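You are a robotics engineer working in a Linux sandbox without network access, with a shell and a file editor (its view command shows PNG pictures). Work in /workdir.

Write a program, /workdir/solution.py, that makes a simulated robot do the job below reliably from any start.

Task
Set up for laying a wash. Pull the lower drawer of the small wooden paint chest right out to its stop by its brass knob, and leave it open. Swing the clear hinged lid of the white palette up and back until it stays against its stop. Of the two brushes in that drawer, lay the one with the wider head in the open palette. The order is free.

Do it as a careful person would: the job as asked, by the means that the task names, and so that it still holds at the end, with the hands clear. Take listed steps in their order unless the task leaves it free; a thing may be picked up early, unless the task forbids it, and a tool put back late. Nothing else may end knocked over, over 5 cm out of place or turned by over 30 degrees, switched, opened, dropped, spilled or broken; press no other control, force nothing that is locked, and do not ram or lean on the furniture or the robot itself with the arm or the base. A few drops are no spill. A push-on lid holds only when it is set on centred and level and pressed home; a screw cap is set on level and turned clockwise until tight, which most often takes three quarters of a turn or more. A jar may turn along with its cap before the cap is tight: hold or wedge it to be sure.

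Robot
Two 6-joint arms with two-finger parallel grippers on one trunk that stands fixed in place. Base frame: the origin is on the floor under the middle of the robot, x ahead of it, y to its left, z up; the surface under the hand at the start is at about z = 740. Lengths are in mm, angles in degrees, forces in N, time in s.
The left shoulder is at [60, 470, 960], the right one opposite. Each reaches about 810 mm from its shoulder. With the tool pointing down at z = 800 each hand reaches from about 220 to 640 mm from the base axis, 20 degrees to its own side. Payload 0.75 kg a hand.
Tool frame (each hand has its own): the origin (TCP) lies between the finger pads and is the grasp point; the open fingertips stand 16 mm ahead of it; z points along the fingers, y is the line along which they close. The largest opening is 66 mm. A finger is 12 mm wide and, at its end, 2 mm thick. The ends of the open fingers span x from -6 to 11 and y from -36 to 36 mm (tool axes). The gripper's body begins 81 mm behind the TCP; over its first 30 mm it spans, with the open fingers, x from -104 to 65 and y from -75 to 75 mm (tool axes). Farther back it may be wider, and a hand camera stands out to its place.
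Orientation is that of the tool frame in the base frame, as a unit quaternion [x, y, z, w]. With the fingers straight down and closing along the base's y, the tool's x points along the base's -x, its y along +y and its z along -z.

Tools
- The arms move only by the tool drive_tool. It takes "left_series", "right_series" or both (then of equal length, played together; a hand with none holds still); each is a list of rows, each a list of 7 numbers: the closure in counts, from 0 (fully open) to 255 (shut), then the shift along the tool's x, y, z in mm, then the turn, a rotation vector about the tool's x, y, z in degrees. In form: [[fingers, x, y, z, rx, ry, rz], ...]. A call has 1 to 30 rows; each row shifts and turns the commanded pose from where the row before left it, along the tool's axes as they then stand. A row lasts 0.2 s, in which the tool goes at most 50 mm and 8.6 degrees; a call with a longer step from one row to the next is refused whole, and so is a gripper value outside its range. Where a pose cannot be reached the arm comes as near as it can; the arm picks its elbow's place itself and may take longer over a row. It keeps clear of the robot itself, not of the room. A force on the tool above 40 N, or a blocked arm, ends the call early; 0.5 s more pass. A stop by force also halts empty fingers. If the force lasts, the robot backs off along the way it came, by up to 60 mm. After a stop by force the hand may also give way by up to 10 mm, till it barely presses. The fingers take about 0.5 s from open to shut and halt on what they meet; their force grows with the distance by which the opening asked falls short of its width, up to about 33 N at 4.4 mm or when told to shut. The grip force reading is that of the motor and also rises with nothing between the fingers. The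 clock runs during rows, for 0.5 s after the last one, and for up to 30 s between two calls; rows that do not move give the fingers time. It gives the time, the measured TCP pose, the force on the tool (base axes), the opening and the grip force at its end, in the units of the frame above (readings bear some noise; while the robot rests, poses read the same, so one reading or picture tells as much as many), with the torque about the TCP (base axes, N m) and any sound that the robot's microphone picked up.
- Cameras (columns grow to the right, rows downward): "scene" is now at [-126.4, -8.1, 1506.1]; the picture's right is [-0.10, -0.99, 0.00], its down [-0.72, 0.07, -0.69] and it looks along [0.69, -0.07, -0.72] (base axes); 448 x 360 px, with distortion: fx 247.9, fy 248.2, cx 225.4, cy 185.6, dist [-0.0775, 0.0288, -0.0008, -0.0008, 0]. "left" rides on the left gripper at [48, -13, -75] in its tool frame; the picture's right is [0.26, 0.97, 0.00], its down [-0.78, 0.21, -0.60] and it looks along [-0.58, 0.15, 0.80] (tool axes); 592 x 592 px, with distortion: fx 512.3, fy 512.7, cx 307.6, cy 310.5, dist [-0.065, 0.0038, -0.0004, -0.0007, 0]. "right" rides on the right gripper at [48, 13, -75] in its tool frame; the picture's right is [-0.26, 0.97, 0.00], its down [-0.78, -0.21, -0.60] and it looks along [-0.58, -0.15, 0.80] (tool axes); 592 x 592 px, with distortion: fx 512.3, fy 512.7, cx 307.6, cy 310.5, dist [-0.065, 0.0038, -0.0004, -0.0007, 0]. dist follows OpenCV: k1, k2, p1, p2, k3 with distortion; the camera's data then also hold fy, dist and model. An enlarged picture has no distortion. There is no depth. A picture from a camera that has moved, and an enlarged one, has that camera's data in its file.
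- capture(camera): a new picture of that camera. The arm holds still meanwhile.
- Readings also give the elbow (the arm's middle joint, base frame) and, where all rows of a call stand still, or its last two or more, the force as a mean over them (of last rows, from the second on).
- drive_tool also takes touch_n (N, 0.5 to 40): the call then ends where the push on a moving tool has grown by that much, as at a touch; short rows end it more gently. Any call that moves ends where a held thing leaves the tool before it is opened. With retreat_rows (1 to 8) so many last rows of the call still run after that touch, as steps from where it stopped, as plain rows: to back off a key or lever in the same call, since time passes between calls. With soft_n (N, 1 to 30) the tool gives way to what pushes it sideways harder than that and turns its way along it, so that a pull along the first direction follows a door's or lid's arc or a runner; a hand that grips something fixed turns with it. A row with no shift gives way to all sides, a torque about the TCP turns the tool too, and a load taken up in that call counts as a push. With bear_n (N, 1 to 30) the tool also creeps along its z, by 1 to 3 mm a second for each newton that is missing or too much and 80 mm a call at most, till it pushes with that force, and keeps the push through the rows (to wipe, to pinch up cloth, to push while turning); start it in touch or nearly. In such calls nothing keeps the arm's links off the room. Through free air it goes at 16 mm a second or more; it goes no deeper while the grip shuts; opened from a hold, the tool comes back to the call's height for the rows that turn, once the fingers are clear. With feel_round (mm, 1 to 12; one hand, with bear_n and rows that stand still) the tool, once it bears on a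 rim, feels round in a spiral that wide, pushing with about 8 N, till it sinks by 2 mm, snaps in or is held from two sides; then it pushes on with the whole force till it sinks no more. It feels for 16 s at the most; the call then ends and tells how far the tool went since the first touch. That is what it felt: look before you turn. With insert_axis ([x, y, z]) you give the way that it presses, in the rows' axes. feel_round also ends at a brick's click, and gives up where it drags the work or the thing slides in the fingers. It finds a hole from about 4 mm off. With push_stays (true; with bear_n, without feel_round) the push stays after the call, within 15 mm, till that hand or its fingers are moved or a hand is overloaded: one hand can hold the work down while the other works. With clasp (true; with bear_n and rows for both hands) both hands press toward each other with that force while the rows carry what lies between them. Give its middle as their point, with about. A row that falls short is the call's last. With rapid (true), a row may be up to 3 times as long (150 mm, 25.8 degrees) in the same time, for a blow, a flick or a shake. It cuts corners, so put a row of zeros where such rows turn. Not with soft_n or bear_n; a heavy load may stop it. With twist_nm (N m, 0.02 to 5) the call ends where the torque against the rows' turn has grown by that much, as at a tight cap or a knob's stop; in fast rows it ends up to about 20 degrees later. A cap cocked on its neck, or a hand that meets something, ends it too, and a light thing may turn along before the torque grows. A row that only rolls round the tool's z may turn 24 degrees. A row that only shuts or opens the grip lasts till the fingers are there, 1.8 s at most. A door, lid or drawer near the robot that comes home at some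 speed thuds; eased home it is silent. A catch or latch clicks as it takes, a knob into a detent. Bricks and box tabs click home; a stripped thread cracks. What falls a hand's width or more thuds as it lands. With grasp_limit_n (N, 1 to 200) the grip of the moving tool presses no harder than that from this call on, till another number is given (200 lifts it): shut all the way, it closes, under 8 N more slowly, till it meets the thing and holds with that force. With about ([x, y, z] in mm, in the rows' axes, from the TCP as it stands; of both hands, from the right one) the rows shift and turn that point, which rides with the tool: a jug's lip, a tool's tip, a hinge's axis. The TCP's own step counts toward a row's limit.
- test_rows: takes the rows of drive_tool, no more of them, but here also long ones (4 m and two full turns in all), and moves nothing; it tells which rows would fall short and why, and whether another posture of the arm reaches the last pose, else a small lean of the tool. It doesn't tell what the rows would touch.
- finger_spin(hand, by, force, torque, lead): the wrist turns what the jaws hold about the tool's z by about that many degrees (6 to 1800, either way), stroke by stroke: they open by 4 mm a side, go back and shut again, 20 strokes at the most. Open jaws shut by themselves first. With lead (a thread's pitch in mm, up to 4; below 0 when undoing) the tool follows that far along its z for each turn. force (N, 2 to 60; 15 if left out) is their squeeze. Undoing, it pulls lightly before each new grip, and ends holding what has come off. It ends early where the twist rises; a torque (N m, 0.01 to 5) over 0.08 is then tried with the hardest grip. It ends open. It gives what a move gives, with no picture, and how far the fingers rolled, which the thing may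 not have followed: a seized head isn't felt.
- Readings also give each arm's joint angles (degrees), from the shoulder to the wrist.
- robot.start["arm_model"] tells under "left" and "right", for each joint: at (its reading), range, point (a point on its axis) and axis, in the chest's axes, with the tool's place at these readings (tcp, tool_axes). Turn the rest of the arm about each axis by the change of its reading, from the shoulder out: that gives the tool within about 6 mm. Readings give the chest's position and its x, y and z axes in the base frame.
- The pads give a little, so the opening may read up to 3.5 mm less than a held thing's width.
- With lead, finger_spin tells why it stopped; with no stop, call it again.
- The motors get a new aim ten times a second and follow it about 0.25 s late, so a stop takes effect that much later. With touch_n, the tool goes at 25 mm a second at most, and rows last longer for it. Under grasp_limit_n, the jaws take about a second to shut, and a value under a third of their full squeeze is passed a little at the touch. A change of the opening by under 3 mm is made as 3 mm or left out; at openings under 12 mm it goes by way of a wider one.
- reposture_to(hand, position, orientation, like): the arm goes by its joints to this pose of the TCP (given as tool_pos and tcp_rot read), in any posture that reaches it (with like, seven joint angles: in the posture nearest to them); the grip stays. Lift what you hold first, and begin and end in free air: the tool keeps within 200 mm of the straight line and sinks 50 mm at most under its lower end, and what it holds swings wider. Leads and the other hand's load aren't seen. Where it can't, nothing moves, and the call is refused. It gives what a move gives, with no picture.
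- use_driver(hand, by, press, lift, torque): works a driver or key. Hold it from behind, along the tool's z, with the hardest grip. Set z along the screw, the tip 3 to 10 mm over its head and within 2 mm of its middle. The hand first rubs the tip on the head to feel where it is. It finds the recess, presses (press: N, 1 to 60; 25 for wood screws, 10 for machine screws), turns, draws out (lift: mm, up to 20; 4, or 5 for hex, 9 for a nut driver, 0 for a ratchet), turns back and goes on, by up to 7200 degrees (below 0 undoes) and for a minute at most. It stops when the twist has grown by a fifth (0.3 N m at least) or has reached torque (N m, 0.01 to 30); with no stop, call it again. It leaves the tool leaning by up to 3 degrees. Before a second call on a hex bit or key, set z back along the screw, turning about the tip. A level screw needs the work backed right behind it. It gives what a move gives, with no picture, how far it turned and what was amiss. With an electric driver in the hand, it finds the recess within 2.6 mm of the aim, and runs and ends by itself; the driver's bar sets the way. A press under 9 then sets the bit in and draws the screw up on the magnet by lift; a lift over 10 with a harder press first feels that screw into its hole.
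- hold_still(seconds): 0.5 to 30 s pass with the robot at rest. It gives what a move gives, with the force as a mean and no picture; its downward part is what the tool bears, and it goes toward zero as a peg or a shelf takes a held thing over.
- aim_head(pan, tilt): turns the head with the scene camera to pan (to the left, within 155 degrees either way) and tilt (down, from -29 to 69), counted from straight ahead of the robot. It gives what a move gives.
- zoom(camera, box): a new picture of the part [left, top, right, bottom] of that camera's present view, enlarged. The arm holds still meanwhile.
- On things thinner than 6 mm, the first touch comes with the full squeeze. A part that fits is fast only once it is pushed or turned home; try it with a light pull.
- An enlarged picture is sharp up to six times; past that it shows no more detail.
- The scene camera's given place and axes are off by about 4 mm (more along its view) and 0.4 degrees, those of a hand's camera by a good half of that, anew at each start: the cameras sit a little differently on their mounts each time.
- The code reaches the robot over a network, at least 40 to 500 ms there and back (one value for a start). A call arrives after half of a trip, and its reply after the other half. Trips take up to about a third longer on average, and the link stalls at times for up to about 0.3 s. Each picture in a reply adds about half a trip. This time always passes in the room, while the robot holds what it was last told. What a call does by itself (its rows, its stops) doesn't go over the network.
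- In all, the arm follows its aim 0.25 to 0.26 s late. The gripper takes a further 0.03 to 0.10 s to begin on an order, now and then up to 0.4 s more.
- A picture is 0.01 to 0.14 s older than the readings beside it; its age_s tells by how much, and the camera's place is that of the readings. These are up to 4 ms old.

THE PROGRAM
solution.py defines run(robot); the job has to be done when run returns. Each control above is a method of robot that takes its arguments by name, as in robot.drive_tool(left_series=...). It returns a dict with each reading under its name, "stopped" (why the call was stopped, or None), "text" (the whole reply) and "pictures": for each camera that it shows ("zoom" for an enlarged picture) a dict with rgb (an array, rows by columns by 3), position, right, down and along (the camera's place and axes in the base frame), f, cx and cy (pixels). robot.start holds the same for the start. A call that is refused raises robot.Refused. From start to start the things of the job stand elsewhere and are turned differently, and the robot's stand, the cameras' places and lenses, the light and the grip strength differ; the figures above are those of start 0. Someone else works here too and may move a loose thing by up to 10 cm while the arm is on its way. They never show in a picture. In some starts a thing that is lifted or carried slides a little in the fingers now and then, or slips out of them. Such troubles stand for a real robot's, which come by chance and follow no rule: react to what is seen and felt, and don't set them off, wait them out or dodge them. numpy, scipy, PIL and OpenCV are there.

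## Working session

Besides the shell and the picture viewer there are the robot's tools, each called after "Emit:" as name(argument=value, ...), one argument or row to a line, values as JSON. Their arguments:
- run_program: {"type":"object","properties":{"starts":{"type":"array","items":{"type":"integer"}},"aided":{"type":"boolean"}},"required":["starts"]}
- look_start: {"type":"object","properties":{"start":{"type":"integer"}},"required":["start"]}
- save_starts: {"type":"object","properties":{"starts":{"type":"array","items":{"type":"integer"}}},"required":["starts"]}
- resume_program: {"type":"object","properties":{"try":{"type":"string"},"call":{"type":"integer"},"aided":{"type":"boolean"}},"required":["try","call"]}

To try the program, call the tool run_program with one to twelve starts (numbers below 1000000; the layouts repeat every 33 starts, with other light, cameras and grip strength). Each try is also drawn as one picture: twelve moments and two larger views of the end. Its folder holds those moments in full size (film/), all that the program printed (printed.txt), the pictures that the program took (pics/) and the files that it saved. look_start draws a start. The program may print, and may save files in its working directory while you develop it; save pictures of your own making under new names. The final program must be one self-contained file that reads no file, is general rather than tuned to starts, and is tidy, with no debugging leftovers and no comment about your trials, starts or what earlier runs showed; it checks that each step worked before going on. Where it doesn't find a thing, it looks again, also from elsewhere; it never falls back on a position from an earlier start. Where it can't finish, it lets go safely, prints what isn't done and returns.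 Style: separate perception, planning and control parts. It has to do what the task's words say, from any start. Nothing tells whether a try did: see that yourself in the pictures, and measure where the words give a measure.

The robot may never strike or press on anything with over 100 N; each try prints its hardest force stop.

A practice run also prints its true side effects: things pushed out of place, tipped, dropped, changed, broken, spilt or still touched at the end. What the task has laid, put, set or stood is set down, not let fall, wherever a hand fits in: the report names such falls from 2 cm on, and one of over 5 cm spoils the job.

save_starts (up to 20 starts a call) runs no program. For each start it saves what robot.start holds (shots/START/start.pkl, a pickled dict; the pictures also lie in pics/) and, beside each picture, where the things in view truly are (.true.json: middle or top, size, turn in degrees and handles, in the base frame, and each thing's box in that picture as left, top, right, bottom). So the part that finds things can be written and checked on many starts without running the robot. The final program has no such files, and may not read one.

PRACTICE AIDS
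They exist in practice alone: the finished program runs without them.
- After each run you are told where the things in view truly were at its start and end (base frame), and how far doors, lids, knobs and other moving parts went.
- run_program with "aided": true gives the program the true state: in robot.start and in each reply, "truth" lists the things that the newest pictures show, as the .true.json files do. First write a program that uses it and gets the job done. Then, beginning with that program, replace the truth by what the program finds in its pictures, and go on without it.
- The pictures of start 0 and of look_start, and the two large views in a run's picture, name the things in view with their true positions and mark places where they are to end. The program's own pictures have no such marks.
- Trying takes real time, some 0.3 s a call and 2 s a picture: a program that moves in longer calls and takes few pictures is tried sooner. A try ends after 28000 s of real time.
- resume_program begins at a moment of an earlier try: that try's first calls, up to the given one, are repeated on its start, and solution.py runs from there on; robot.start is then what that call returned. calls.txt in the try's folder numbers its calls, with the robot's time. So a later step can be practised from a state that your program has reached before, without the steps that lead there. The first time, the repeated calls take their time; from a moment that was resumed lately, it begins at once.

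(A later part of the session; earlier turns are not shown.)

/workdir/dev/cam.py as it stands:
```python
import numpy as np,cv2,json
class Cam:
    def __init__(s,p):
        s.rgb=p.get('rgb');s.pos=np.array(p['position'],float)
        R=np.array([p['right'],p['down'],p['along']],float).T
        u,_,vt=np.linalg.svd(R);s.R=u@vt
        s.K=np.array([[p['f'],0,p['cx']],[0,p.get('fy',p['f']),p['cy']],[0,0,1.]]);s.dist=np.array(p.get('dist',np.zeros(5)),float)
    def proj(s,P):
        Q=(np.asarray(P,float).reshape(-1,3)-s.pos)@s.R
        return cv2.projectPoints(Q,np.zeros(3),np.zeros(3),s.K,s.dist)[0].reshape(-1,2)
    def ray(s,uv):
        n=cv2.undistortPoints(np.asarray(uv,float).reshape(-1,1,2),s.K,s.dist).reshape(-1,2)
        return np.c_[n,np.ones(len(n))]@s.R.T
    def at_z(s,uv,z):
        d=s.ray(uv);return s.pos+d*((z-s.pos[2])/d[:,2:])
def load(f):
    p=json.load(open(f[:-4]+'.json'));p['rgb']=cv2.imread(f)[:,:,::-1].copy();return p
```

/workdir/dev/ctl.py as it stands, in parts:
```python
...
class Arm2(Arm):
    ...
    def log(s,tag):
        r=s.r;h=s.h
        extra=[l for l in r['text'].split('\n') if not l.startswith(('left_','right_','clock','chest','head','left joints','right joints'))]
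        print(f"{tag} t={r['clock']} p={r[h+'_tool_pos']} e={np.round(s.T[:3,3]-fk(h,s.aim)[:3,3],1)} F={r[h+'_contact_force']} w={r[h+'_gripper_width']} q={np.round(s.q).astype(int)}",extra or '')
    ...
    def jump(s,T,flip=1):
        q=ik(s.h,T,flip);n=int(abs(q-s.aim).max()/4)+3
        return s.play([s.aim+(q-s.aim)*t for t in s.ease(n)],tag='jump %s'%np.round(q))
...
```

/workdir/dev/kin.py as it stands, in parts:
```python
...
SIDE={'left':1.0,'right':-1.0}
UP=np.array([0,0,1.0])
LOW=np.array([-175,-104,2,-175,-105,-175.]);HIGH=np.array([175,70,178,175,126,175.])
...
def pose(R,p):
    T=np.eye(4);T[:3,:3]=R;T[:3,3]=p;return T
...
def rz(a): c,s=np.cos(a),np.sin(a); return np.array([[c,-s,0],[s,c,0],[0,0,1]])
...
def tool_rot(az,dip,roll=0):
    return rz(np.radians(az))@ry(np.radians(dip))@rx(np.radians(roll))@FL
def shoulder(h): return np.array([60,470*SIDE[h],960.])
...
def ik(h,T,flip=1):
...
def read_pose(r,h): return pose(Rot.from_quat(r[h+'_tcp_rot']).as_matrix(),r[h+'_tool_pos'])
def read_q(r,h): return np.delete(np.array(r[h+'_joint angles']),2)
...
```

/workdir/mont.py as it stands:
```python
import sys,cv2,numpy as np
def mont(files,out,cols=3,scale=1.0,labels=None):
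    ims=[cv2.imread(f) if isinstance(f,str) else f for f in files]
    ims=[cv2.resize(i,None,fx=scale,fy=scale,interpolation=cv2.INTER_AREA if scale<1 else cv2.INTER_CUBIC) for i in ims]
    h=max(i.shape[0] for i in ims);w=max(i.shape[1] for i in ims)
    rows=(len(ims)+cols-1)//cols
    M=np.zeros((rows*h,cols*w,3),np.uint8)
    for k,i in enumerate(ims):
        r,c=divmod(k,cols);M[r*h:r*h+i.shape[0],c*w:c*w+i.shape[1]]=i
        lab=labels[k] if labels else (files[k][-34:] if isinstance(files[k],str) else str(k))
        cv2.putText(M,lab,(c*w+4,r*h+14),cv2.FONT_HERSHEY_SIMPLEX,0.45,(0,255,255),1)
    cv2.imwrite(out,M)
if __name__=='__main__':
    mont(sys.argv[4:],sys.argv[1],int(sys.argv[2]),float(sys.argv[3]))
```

Emit:
run_program(
  starts=[16,17,3,24,26,9],
  aided=true,
)

```text
start 16: the program ran to its end; ended at 49 s after 29 calls; force stops 0; side effects: lower drawer was not taken as far as it goes; picture: runs/023_start16/film.png
truly, at the start (base frame, mm): lower paint drawer middle [784.0, -241.0, 769.0], slid to 0.0 (shut 0.0, open 155.0); palette lid middle [403.0, 29.0, 784.0], turned to -0.0 degrees (shut 0.0, open 109.0); palette middle [404.0, 32.0, 756.0], turned -110.0 degrees
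truly, at the end (base frame, mm): lower paint drawer middle [784.0, -241.0, 769.0], slid to 0.0 (shut 0.0, open 155.0); palette lid middle [401.0, 27.0, 784.0], turned to -0.0 degrees (shut 0.0, open 109.0); palette middle [402.0, 30.0, 756.0], turned -111.0 degrees; upper paint drawer middle [784.0, -241.0, 835.0], slid to 0.0 (shut 0.0, open 155.0)
truly, parts that move: lower paint drawer slides from 0 (shut) to 155 (open) mm: 0 at the start, 0 to 0 on the way, 0 at the end; palette lid turns from 0 (shut) to 109 (open) degrees: -0 at the start, -0 to -0 on the way, -0 at the end; upper paint drawer slides from 0 (shut) to 155 (open) mm: 0 at the start, 0 to 0 on the way, 0 at the end
pre [404.0, 32.0, 756.0] -110.0 -0.0
 40.0 A50 [404.0, 34.0, 770.0] -110.0 0.0
pre [405.0, 33.0, 760.0] -110.0 0.0
 56.0 A80 [404.0, 36.0, 777.0] -111.0 0.0
pre [404.0, 33.0, 756.0] -110.0 -0.0
 67.0 A110 [403.0, 36.0, 781.0] -111.0 0.0
pre [403.0, 32.0, 756.0] -111.0 -0.0
 63.0 A145 [405.0, 39.0, 779.0] -111.0 0.0

start 17: the program ran to its end; ended at 43 s after 29 calls; force stops 0; side effects: lower drawer was not taken as far as it goes; picture: runs/023_start17/film.png
truly, at the start (base frame, mm): lower paint drawer middle [784.0, -341.0, 769.0], slid to 0.0 (shut 0.0, open 155.0); palette lid middle [380.0, 41.0, 784.0], turned to -0.0 degrees (shut 0.0, open 109.0); palette middle [380.0, 44.0, 756.0], turned -93.0 degrees
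truly, at the end (base frame, mm): lower paint drawer middle [784.0, -341.0, 769.0], slid to 0.0 (shut 0.0, open 155.0); palette lid middle [379.0, 51.0, 784.0], turned to -0.0 degrees (shut 0.0, open 109.0); palette middle [379.0, 54.0, 756.0], turned -95.0 degrees
truly, parts that move: lower paint drawer slides from 0 (shut) to 155 (open) mm: 0 at the start, 0 to 0 on the way, 0 at the end; palette lid turns from 0 (shut) to 109 (open) degrees: -0 at the start, -0 to -0 on the way, -0 at the end; upper paint drawer slides from 0 (shut) to 155 (open) mm: 0 at the start, 0 to 0 on the way, 0 at the end
pre [380.0, 44.0, 756.0] -93.0 -0.0
 47.0 A50 [380.0, 46.0, 767.0] -93.0 0.0
pre [379.0, 46.0, 756.0] -94.0 -0.0
 55.0 A80 [380.0, 52.0, 770.0] -94.0 0.0
pre [380.0, 48.0, 756.0] -94.0 -0.0
 58.0 A110 [385.0, 56.0, 772.0] -93.0 0.0
pre [380.0, 49.0, 756.0] -94.0 -0.0
 71.0 A145 [384.0, 61.0, 777.0] -94.0 0.0

start 3: the program ran to its end; ended at 55 s after 37 calls; force stops 0; side effects: lower drawer was not taken as far as it goes; picture: runs/023_start3/film.png
truly, at the start (base frame, mm): lower paint drawer middle [734.0, -241.0, 769.0], slid to 0.0 (shut 0.0, open 155.0); palette lid middle [391.0, 177.0, 784.0], turned to -0.0 degrees (shut 0.0, open 109.0); palette middle [392.0, 180.0, 756.0], turned -113.0 degrees
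truly, at the end (base frame, mm): lower paint drawer middle [734.0, -241.0, 769.0], slid to 0.0 (shut 0.0, open 155.0); palette lid middle [400.0, 193.0, 784.0], turned to -0.0 degrees (shut 0.0, open 109.0); palette middle [401.0, 196.0, 756.0], turned -115.0 degrees
truly, parts that move: lower paint drawer slides from 0 (shut) to 155 (open) mm: 0 at the start, 0 to 0 on the way, 0 at the end; palette lid turns from 0 (shut) to 109 (open) degrees: -0 at the start, -0 to -0 on the way, -0 at the end; upper paint drawer slides from 0 (shut) to 155 (open) mm: 0 at the start, 0 to 0 on the way, 0 at the end
pre [392.0, 180.0, 756.0] -113.0 -0.0
 35.0 A50 [392.0, 181.0, 762.0] -113.0 0.0
pre [394.0, 185.0, 756.0] -114.0 0.0
 57.0 A80 [397.0, 190.0, 773.0] -114.0 0.0
pre [396.0, 186.0, 756.0] -114.0 -0.0
 74.0 A110 [399.0, 194.0, 781.0] -114.0 0.0
pre [396.0, 188.0, 756.0] -114.0 -0.0
 74.0 A145 [401.0, 199.0, 779.0] -115.0 0.0

start 24: the program ran to its end; ended at 56 s after 35 calls; force stops 0; side effects: lower drawer was not taken as far as it goes; picture: runs/023_start24/film.png
truly, at the start (base frame, mm): lower paint drawer middle [784.0, -241.0, 769.0], slid to 0.0 (shut 0.0, open 155.0); palette lid middle [406.0, 148.0, 784.0], turned to -0.0 degrees (shut 0.0, open 109.0); palette middle [407.0, 151.0, 756.0], turned -106.0 degrees
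truly, at the end (base frame, mm): lower paint drawer middle [784.0, -241.0, 769.0], slid to 0.0 (shut 0.0, open 155.0); palette lid middle [412.0, 161.0, 784.0], turned to -0.0 degrees (shut 0.0, open 109.0); palette middle [413.0, 163.0, 756.0], turned -107.0 degrees
truly, parts that move: lower paint drawer slides from 0 (shut) to 155 (open) mm: 0 at the start, 0 to 0 on the way, 0 at the end; palette lid turns from 0 (shut) to 109 (open) degrees: -0 at the start, -0 to -0 on the way, -0 at the end; upper paint drawer slides from 0 (shut) to 155 (open) mm: 0 at the start, 0 to 0 on the way, 0 at the end; bucket handle turns from -36 (shut) to 100 (open) degrees: -36 at the start, -36 to -36 on the way, -36 at the end
pre [407.0, 151.0, 756.0] -106.0 -0.0
 39.0 A50 [406.0, 151.0, 768.0] -107.0 0.0
pre [410.0, 153.0, 758.0] -106.0 0.0
 54.0 A80 [413.0, 159.0, 774.0] -105.0 0.0
pre [413.0, 162.0, 756.0] -106.0 -0.0
 72.0 A110 [413.0, 164.0, 783.0] -106.0 0.0
pre [413.0, 162.0, 756.0] -106.0 -0.0
 78.0 A145 [414.0, 165.0, 785.0] -106.0 0.0

start 26: the program ran to its end; ended at 49 s after 32 calls; force stops 0; side effects: lower drawer was not taken as far as it goes; picture: runs/023_start26/film.png
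truly, at the start (base frame, mm): lower paint drawer middle [784.0, -241.0, 769.0], slid to 0.0 (shut 0.0, open 155.0); palette lid middle [391.0, -38.0, 784.0], turned to -0.0 degrees (shut 0.0, open 109.0); palette middle [391.0, -35.0, 756.0], turned -90.0 degrees
truly, at the end (base frame, mm): lower paint drawer middle [784.0, -241.0, 769.0], slid to 0.0 (shut 0.0, open 155.0); palette lid middle [386.0, -27.0, 784.0], turned to -0.0 degrees (shut 0.0, open 109.0); palette middle [386.0, -24.0, 756.0], turned -92.0 degrees; upper paint drawer middle [784.0, -241.0, 835.0], slid to 0.0 (shut 0.0, open 155.0); test board middle [805.0, -237.0, 890.0], turned -175.0 degrees
truly, parts that move: lower paint drawer slides from 0 (shut) to 155 (open) mm: 0 at the start, 0 to 0 on the way, 0 at the end; palette lid turns from 0 (shut) to 109 (open) degrees: -0 at the start, -0 to -0 on the way, -0 at the end; upper paint drawer slides from 0 (shut) to 155 (open) mm: 0 at the start, 0 to 0 on the way, 0 at the end
pre [391.0, -35.0, 756.0] -90.0 -0.0
 46.0 A50 [390.0, -32.0, 772.0] -90.0 0.0
pre [392.0, -34.0, 756.0] -90.0 0.0
 65.0 A80 [392.0, -31.0, 779.0] -90.0 0.0
pre [392.0, -32.0, 756.0] -90.0 -0.0
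 64.0 A110 [395.0, -30.0, 779.0] -88.0 0.0
pre [390.0, -27.0, 756.0] -90.0 -0.0
 66.0 A145 [393.0, -15.0, 779.0] -89.0 0.0

start 9: the program ran to its end; ended at 54 s after 34 calls; force stops 0; side effects: lower drawer was not taken as far as it goes; picture: runs/023_start9/film.png
truly, at the start (base frame, mm): lower paint drawer middle [735.0, -240.0, 769.0], slid to 0.0 (shut 0.0, open 155.0); palette lid middle [404.0, 32.0, 784.0], turned to -0.0 degrees (shut 0.0, open 109.0); palette middle [405.0, 29.0, 756.0], turned 107.0 degrees
truly, at the end (base frame, mm): lower paint drawer middle [735.0, -240.0, 769.0], slid to 0.0 (shut 0.0, open 155.0); palette lid middle [406.0, 18.0, 784.0], turned to -0.0 degrees (shut 0.0, open 109.0); palette middle [407.0, 15.0, 756.0], turned 108.0 degrees; sponge middle [730.0, 370.0, 756.0]
truly, parts that move: lower paint drawer slides from 0 (shut) to 155 (open) mm: 0 at the start, 0 to 0 on the way, 0 at the end; palette lid turns from 0 (shut) to 109 (open) degrees: -0 at the start, -0 to -0 on the way, -0 at the end
pre [405.0, 29.0, 756.0] 107.0 -0.0
 47.0 A50 [406.0, 26.0, 770.0] 107.0 0.0
pre [404.0, 27.0, 756.0] 107.0 -0.0
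 59.0 A80 [407.0, 22.0, 775.0] 107.0 0.0
pre [405.0, 26.0, 756.0] 107.0 -0.0
 68.0 A110 [408.0, 19.0, 778.0] 106.0 0.0
pre [405.0, 22.0, 756.0] 107.0 -0.0
 67.0 A145 [408.0, 11.0, 777.0] 108.0 0.0
```

```bash
cd /workdir
cat > solution.py <<'E'
import sys,json;sys.path.insert(0,'/workdir/dev')
from ctl import *
from cam import *
Arm2.log=quiet
def run(robot):
    for h in SIDE:
        Arm2(robot,h).jump(pose(tool_rot(0,90),[300,640*SIDE[h],1080]),1)
    robot.aim_head(pan=0,tilt=52)
    r=robot.capture(camera='scene');cam=Cam(r['pictures']['scene'])
    tr={t['name']:t for t in r['truth']};json.dump(tr,open('truth.json','w'))
    for p,s in ((tr['palette']['centre'],250),(np.array(tr['lower paint drawer']['handles'][0])+[60,0,50],270)):
        u,v=cam.proj(p)[0];k=cam.K[0,0]*s/((p-cam.pos)@cam.R[:,2])
        try: robot.zoom(camera='scene',box=[u-k,v-.8*k,u+k,v+.8*k])
        except robot.Refused as e: print(e)
E
cat > last.py <<'E'
import sys,glob
for d in sorted(glob.glob('runs/%s_*'%sys.argv[1])): print(d);print(open(d+'/printed.txt').read()[-int(sys.argv[2]) if len(sys.argv)>2 else -1500:])
E
```

```text
(no output)
```

Emit:
run_program(
  starts=[4,6,13,31],
  aided=true,
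)

```text
start 4: the program ran to its end; ended at 13 s after 6 calls; force stops 0; side effects: lower drawer was not taken as far as it goes; picture: runs/024_start4/film.png
truly, at the start (base frame, mm): lower paint drawer middle [784.0, -291.0, 769.0], slid to 0.0 (shut 0.0, open 155.0); palette lid middle [336.0, 19.0, 784.0], turned to -0.0 degrees (shut 0.0, open 109.0); palette middle [339.0, 19.0, 756.0], turned -178.0 degrees
truly, at the end (base frame, mm): lower paint drawer middle [784.0, -291.0, 769.0], slid to 0.0 (shut 0.0, open 155.0); palette lid middle [336.0, 19.0, 784.0], turned to -0.0 degrees (shut 0.0, open 109.0); palette middle [339.0, 19.0, 756.0], turned -178.0 degrees
truly, parts that move: lower paint drawer slides from 0 (shut) to 155 (open) mm: 0 at the start, 0 to 0 on the way, 0 at the end; palette lid turns from 0 (shut) to 109 (open) degrees: -0 at the start, -0 to -0 on the way, -0 at the end

start 6: the program ran to its end; ended at 10 s after 6 calls; force stops 0; side effects: lower drawer was not taken as far as it goes; picture: runs/024_start6/film.png
truly, at the start (base frame, mm): lower paint drawer middle [796.0, 385.0, 769.0], slid to 0.0 (shut 0.0, open 155.0); palette lid middle [290.0, 368.0, 784.0], turned to -0.0 degrees (shut 0.0, open 109.0); palette middle [291.0, 366.0, 756.0], turned 107.0 degrees
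truly, at the end (base frame, mm): lower paint drawer middle [796.0, 385.0, 769.0], slid to 0.0 (shut 0.0, open 155.0); palette lid middle [290.0, 369.0, 784.0], turned to -0.0 degrees (shut 0.0, open 109.0); palette middle [291.0, 366.0, 756.0], turned 107.0 degrees; sponge middle [361.0, 813.0, 756.0]
truly, parts that move: lower paint drawer slides from 0 (shut) to 155 (open) mm: 0 at the start, 0 to 0 on the way, 0 at the end; palette lid turns from 0 (shut) to 109 (open) degrees: -0 at the start, -0 to -0 on the way, -0 at the end

start 13: the program ran to its end; ended at 11 s after 6 calls; force stops 0; side effects: lower drawer was not taken as far as it goes; picture: runs/024_start13/film.png
truly, at the start (base frame, mm): lower paint drawer middle [734.0, -191.0, 769.0], slid to 0.0 (shut 0.0, open 155.0); palette lid middle [390.0, 104.0, 784.0], turned to -0.0 degrees (shut 0.0, open 109.0); palette middle [387.0, 103.0, 756.0], turned 32.0 degrees
truly, at the end (base frame, mm): lower paint drawer middle [734.0, -191.0, 769.0], slid to 0.0 (shut 0.0, open 155.0); palette lid middle [390.0, 104.0, 784.0], turned to -0.0 degrees (shut 0.0, open 109.0); palette middle [387.0, 103.0, 756.0], turned 32.0 degrees
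truly, parts that move: lower paint drawer slides from 0 (shut) to 155 (open) mm: 0 at the start, 0 to 0 on the way, 0 at the end; palette lid turns from 0 (shut) to 109 (open) degrees: -0 at the start, -0 to -0 on the way, -0 at the end

start 31: the program ran to its end; ended at 10 s after 6 calls; force stops 0; side effects: lower drawer was not taken as far as it goes; picture: runs/024_start31/film.png
truly, at the start (base frame, mm): lower paint drawer middle [834.0, -241.0, 769.0], slid to 0.0 (shut 0.0, open 155.0); palette lid middle [556.0, 156.0, 784.0], turned to -0.0 degrees (shut 0.0, open 109.0); palette middle [555.0, 159.0, 756.0], turned -62.0 degrees
truly, at the end (base frame, mm): lower paint drawer middle [834.0, -241.0, 769.0], slid to 0.0 (shut 0.0, open 155.0); palette lid middle [556.0, 156.0, 784.0], turned to -0.0 degrees (shut 0.0, open 109.0); palette middle [555.0, 159.0, 756.0], turned -62.0 degrees
truly, parts that move: lower paint drawer slides from 0 (shut) to 155 (open) mm: 0 at the start, 0 to 0 on the way, 0 at the end; palette lid turns from 0 (shut) to 109 (open) degrees: -0 at the start, -0 to -0 on the way, -0 at the end
```

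```bash
cd /workdir; python3 mont.py v/a.png 3 1 $(for s in 4 6 13 31; do ls runs/024_start$s/pics/*.png | tail -3; done)
```

```text
(no output)
```

View /workdir/v/a.png

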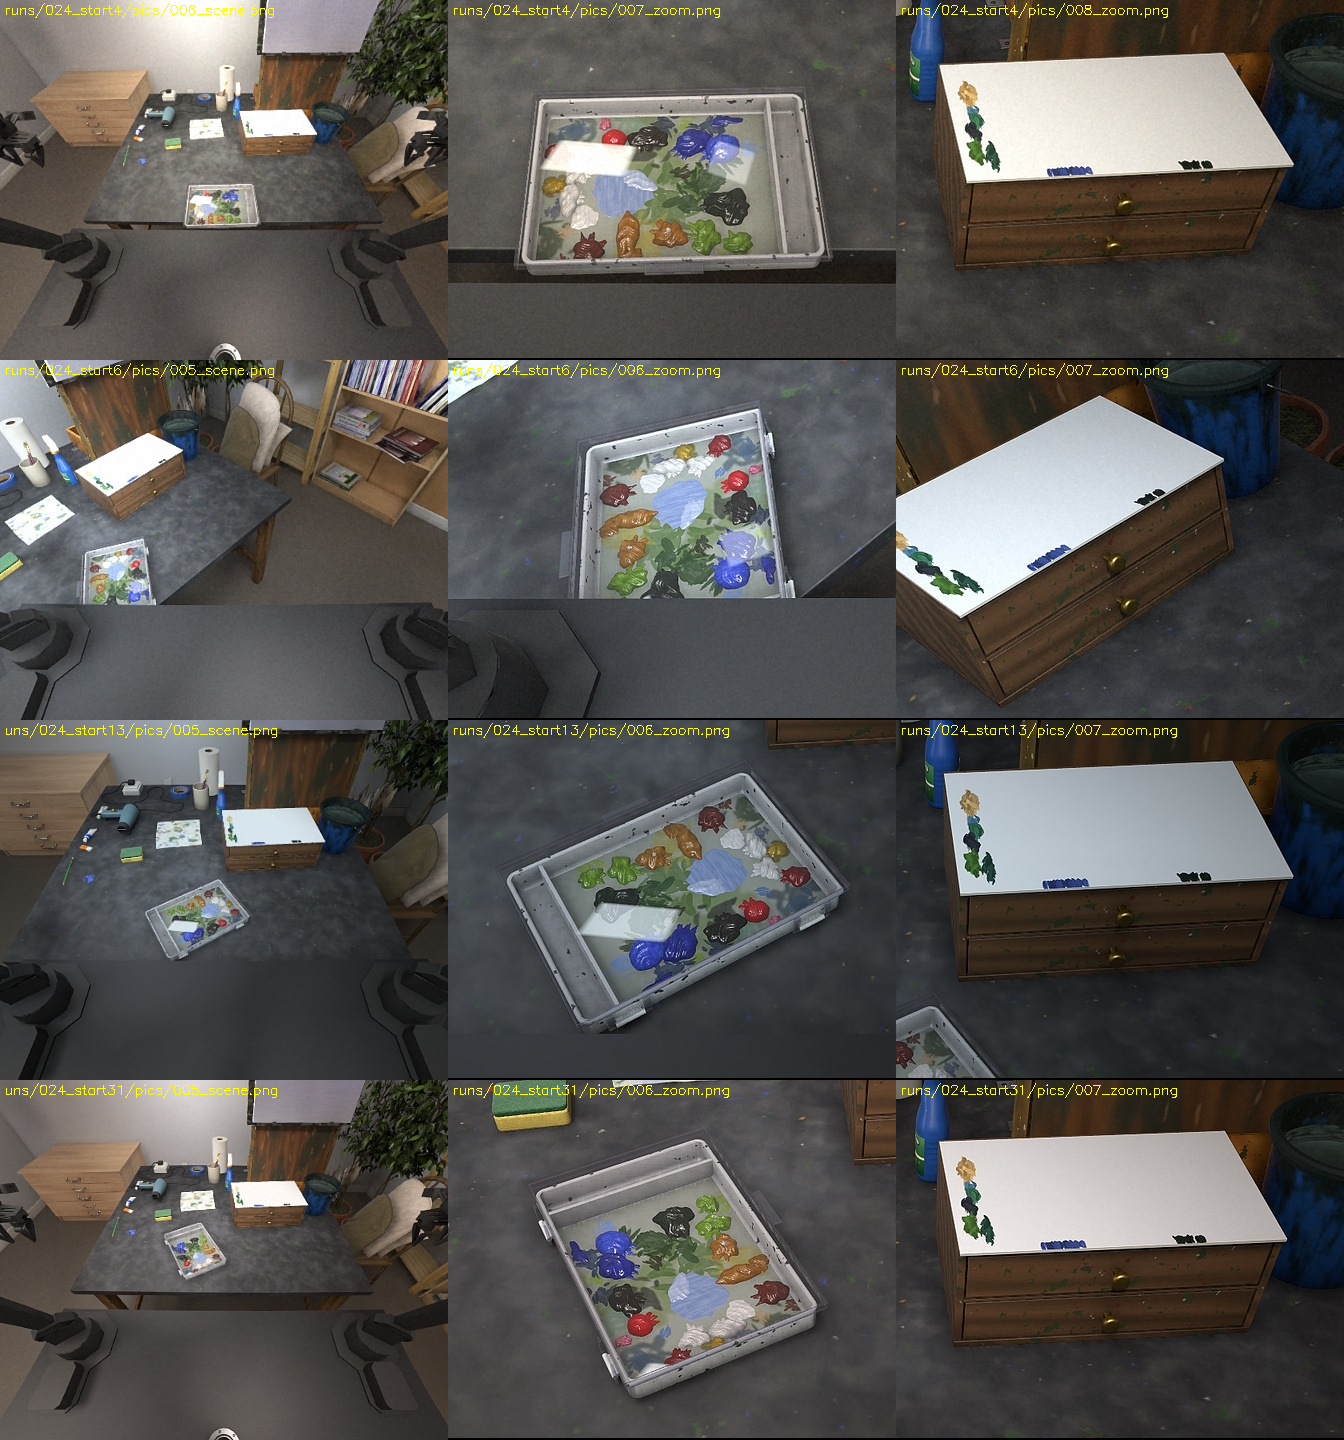

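```bash
cd /workdir
cat > solution.py <<'E'
import sys,json;sys.path.insert(0,'/workdir/dev')
from ctl import *
from cam import *
Arm2.log=quiet
def run(robot):
    A={h:Arm2(robot,h) for h in SIDE};park=lambda h:A[h].jump(pose(tool_rot(0,90),[300,640*SIDE[h],1080]),1)
    for h in SIDE: park(h)
    robot.aim_head(pan=0,tilt=52)
    r=robot.capture(camera='scene');cam=Cam(r['pictures']['scene'])
    tr={t['name']:t for t in r['truth']};json.dump(tr,open('truth.json','w'))
    p=np.array(tr['palette']['centre']);u,v=cam.proj(p)[0];k=cam.K[0,0]*250/((p-cam.pos)@cam.R[:,2])
    robot.zoom(camera='scene',box=[u-k,v-.8*k,u+k,v+.8*k])
    rng=np.random.default_rng(1);log=[]
    for h in SIDE:
        L=[];az0=np.degrees(np.arctan2(*(p-shoulder(h))[1::-1]))
        while len(L)<16:
            R=tool_rot(az0+rng.uniform(-60,60),rng.uniform(10,110),rng.uniform(-130,130));al=R@[-.58,.15*SIDE[h],.8]
            if al[2]>-.5: continue
            T=pose(R,p-al*rng.uniform(280,380)-R@[48,-13*SIDE[h],-75])
            if T[2,3]<880: continue
            for f in (1,-1):
                q=ik(h,T,f)
                if q is not None and (q>LOW+8).all() and (q<HIGH-8).all() and abs(q[3])<90 and abs(q[4])>15 and abs(q[5])<140: L.append((q[5],T,f));break
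        for _,T,f in sorted(L,key=lambda x:x[0]):
            A[h].jump(T,f);r=robot.hold_still(seconds=1);c=robot.capture(camera=h)
            log.append(dict(h=h,q=read_q(r,h).tolist(),T=read_pose(r,h).tolist(),pal=[t for t in c['truth'] if t['name']=='palette']))
        park(h)
    json.dump(log,open('log.json','w'))
E
```

```text
(no output)
```

Emit:
run_program(
  starts=[18,16,25],
  aided=true,
)

```text
start 18: the program ran to its end; ended at 217 s after 104 calls; force stops 4, the hardest at 40 N; side effects: lower drawer was not taken as far as it goes; picture: runs/025_start18/film.png
truly, at the start (base frame, mm): lower paint drawer middle [734.0, -291.0, 769.0], slid to 0.0 (shut 0.0, open 155.0); palette lid middle [468.0, 75.0, 784.0], turned to -0.0 degrees (shut 0.0, open 109.0); palette middle [471.0, 76.0, 756.0], turned -173.0 degrees
truly, at the end (base frame, mm): lower paint drawer middle [734.0, -291.0, 769.0], slid to 0.0 (shut 0.0, open 155.0); palette lid middle [468.0, 75.0, 784.0], turned to -0.0 degrees (shut 0.0, open 109.0); palette middle [471.0, 76.0, 756.0], turned -173.0 degrees
truly, parts that move: lower paint drawer slides from 0 (shut) to 155 (open) mm: 0 at the start, 0 to 0 on the way, 0 at the end; palette lid turns from 0 (shut) to 109 (open) degrees: -0 at the start, -0 to -0 on the way, -0 at the end; upper paint drawer slides from 0 (shut) to 155 (open) mm: 0 at the start, 0 to 0 on the way, 0 at the end
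['stopped in row 4 (right hand): the force on the tool passed its limit at 40 N (the readings are from after the stop); the commanded pose is now the measured one']
['stopped in row 4 (right hand): the force on the tool passed its limit at 40 N (the readings are from after the stop); the commanded pose is now the measured one']
['stopped in row 4 (right hand): the force on the tool passed its limit at 40 N (the readings are from after the stop); the commanded pose is now the measured one']
['stopped in row 3 (right hand): the force on the tool passed its limit at 40 N (the readings are from after the stop); the commanded pose is now the measured one']

start 16: the program ran to its end; ended at 218 s after 106 calls; force stops 0; side effects: lower drawer was not taken as far as it goes; picture: runs/025_start16/film.png
truly, at the start (base frame, mm): lower paint drawer middle [784.0, -241.0, 769.0], slid to 0.0 (shut 0.0, open 155.0); palette lid middle [403.0, 29.0, 784.0], turned to -0.0 degrees (shut 0.0, open 109.0); palette middle [404.0, 32.0, 756.0], turned -110.0 degrees
truly, at the end (base frame, mm): lower paint drawer middle [784.0, -241.0, 769.0], slid to 0.0 (shut 0.0, open 155.0); palette lid middle [403.0, 29.0, 784.0], turned to -0.0 degrees (shut 0.0, open 109.0); palette middle [404.0, 32.0, 756.0], turned -110.0 degrees
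truly, parts that move: lower paint drawer slides from 0 (shut) to 155 (open) mm: 0 at the start, 0 to 0 on the way, 0 at the end; palette lid turns from 0 (shut) to 109 (open) degrees: -0 at the start, -0 to -0 on the way, -0 at the end; upper paint drawer slides from 0 (shut) to 155 (open) mm: 0 at the start, 0 to 0 on the way, 0 at the end

start 25: the program ran to its end; ended at 209 s after 106 calls; force stops 0; side effects: lower drawer was not taken as far as it goes; picture: runs/025_start25/film.png
truly, at the start (base frame, mm): lower paint drawer middle [784.0, -191.0, 769.0], slid to 0.0 (shut 0.0, open 155.0); palette lid middle [432.0, 18.0, 784.0], turned to -0.0 degrees (shut 0.0, open 109.0); palette middle [429.0, 17.0, 756.0], turned 27.0 degrees
truly, at the end (base frame, mm): lower paint drawer middle [784.0, -191.0, 769.0], slid to 0.0 (shut 0.0, open 155.0); palette lid middle [432.0, 18.0, 784.0], turned to -0.0 degrees (shut 0.0, open 109.0); palette middle [429.0, 17.0, 756.0], turned 27.0 degrees
truly, parts that move: lower paint drawer slides from 0 (shut) to 155 (open) mm: 0 at the start, 0 to 0 on the way, 0 at the end; palette lid turns from 0 (shut) to 109 (open) degrees: -0 at the start, -0 to -0 on the way, -0 at the end; upper paint drawer slides from 0 (shut) to 155 (open) mm: 0 at the start, 0 to 0 on the way, 0 at the end
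```

```bash
cd /workdir; python3 mont.py v/a.png 3 0.7 $(ls runs/025_start16/pics/*left.png | sed -n '2p;6p;12p') $(ls runs/025_start25/pics/*right.png | sed -n '2p;8p;14p')
```

```text
(no output)
```

View /workdir/v/a.png

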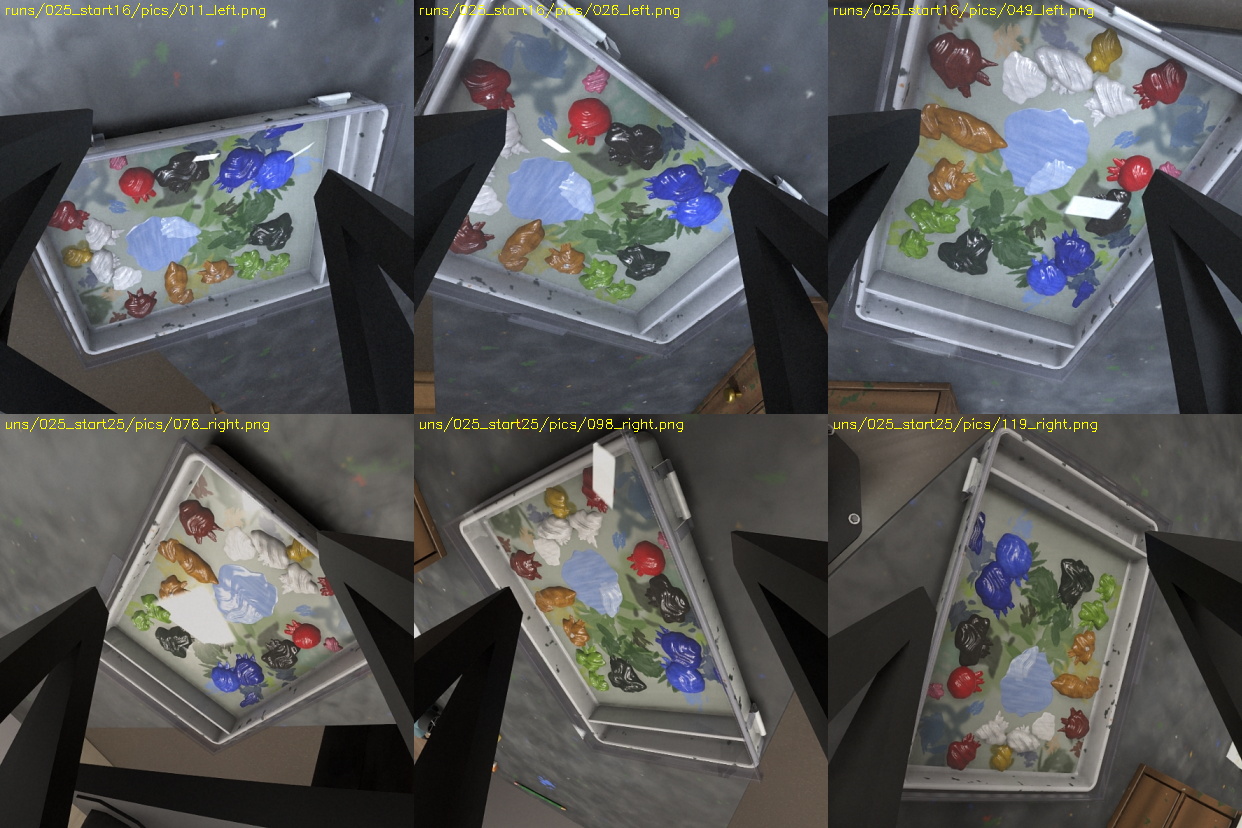

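```bash
cd /workdir
cat > dev/rim.py <<'E'
from cam import *
from kin import *
from scipy.optimize import least_squares
from scipy.ndimage import map_coordinates,gaussian_filter1d
def proj(c,P):
    Q=(P-c.pos)@c.R;x=Q[...,0]/np.maximum(Q[...,2],1);y=Q[...,1]/np.maximum(Q[...,2],1);r=np.minimum(x*x+y*y,2.5);k1,k2,p1,p2,_=c.dist
    g=1+k1*r+k2*r*r
    return np.stack([c.K[0,0]*(x*g+2*p1*x*y+p2*(r+2*x*x))+c.K[0,2],c.K[1,1]*(y*g+p1*(r+2*y*y)+2*p2*x*y)+c.K[1,2]],-1)
def tf(T,P): return P@T[:3,:3].T+T[:3,3]
def top(c,F,z,hx=160,hy=210,res=.7):
    g=np.stack(np.meshgrid(np.arange(-hx,hx,res),np.arange(-hy,hy,res),[z]),-1)[:,:,0]
    uv=proj(c,tf(F,g)).astype(np.float32)
    return cv2.remap(c.rgb,uv[...,0],uv[...,1],cv2.INTER_LINEAR),g,uv
sift=cv2.SIFT_create(contrastThreshold=.015)
def feats(c,F):
    im,g,uv=top(c,F,746);k,d=sift.detectAndCompute(cv2.cvtColor(im,cv2.COLOR_RGB2GRAY),None)
    ij=np.round([p.pt[::-1] for p in k]).astype(int);return g[ij[:,0],ij[:,1]],uv[ij[:,0],ij[:,1]],d
def moved(F,x): return F@pose(np.eye(3),UP*760)@pose(Rot.from_rotvec(np.radians(x[3:6])).as_matrix(),x[:3])@pose(np.eye(3),-UP*760)
def coarse(ref,c,F):
    P,uv,d=feats(c,F);m=[a for a,b in cv2.BFMatcher().knnMatch(ref[2],d,2) if a.distance<.8*b.distance]
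    X=ref[0][[a.queryIdx for a in m]];j=[a.trainIdx for a in m]
    if len(m)<8: return None,0
    H,ok=cv2.findHomography(X[:,:2],P[j,:2],cv2.RANSAC,4);ok=ok[:,0]>0
    X=X[ok];U=uv[j][ok]
    x=least_squares(lambda x:np.r_[(proj(c,tf(moved(F,x),X))-U).ravel(),x[3:]],np.zeros(6),loss='soft_l1').x
    return moved(F,x),ok.sum()
def outline(hx,hy,z):
    P=[];N=[]
    for s in (-1,1):
        for t in np.arange(-hy+18,hy-17,4): P.append([s*hx,t,z]);N.append([s,0,0])
        for t in np.arange(-hx+18,hx-17,4): P.append([t,s*hy,z]);N.append([0,s,0])
    return np.array(P,float),np.array(N,float)
def profiles(c,F,hx=107,hy=156,z=771,w=14):
    P,N=outline(hx,hy,z);t=np.arange(-w,w+.1,.25)
    uv=proj(c,tf(F,P[:,None]+N[:,None]*t[:,None])).astype(np.float32)
    return cv2.remap(c.rgb,uv[...,0],uv[...,1],cv2.INTER_LINEAR)
if __name__=='__main__':
    import glob,sys
    ims=[]
    for d in sorted(glob.glob('runs/025_*')):
        tr=json.load(open(d+'/truth.json'))['palette'];F=pose(rz(np.radians(tr['yaw'])),[*tr['centre'][:2],0])
        z=Cam(load(glob.glob(d+'/pics/*zoom.png')[0]));ref=feats(z,F);ims.append(profiles(z,F))
        fs=[f for f in sorted(glob.glob(d+'/pics/*t.png')) if '/000' not in f]
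        for f in fs[::11]:
            c=Cam(load(f));G,n=coarse(ref,c,F);print(f,n,np.round(np.degrees(Rot.from_matrix(F[:3,:3].T@G[:3,:3]).as_rotvec()),1));ims.append(profiles(c,G))
    cv2.imwrite('v/a.png',cv2.resize(np.hstack(ims)[:,:,::-1],None,fx=1,fy=3))
E
cd /workdir; python3 dev/rim.py
```

```text
runs/025_start16/pics/011_left.png 158 [ 2.   0.4 -2.2]
runs/025_start16/pics/053_left.png 177 [ 1.9 -1.3 -1.9]
runs/025_start16/pics/098_right.png 178 [ 1.  -3.2  1.4]
runs/025_start18/pics/011_left.png 243 [-1.1  3.6 -3.3]
runs/025_start18/pics/054_left.png 310 [-0.4  4.3 -1. ]
runs/025_start18/pics/099_right.png 309 [-0.7 -1.  -0.8]
runs/025_start25/pics/011_left.png 263 [ 0.6  0.6 -3.5]
runs/025_start25/pics/053_left.png 328 [ 0.1  2.2 -4.8]
runs/025_start25/pics/098_right.png 300 [ 0.5 -0.1 -1.8]
```

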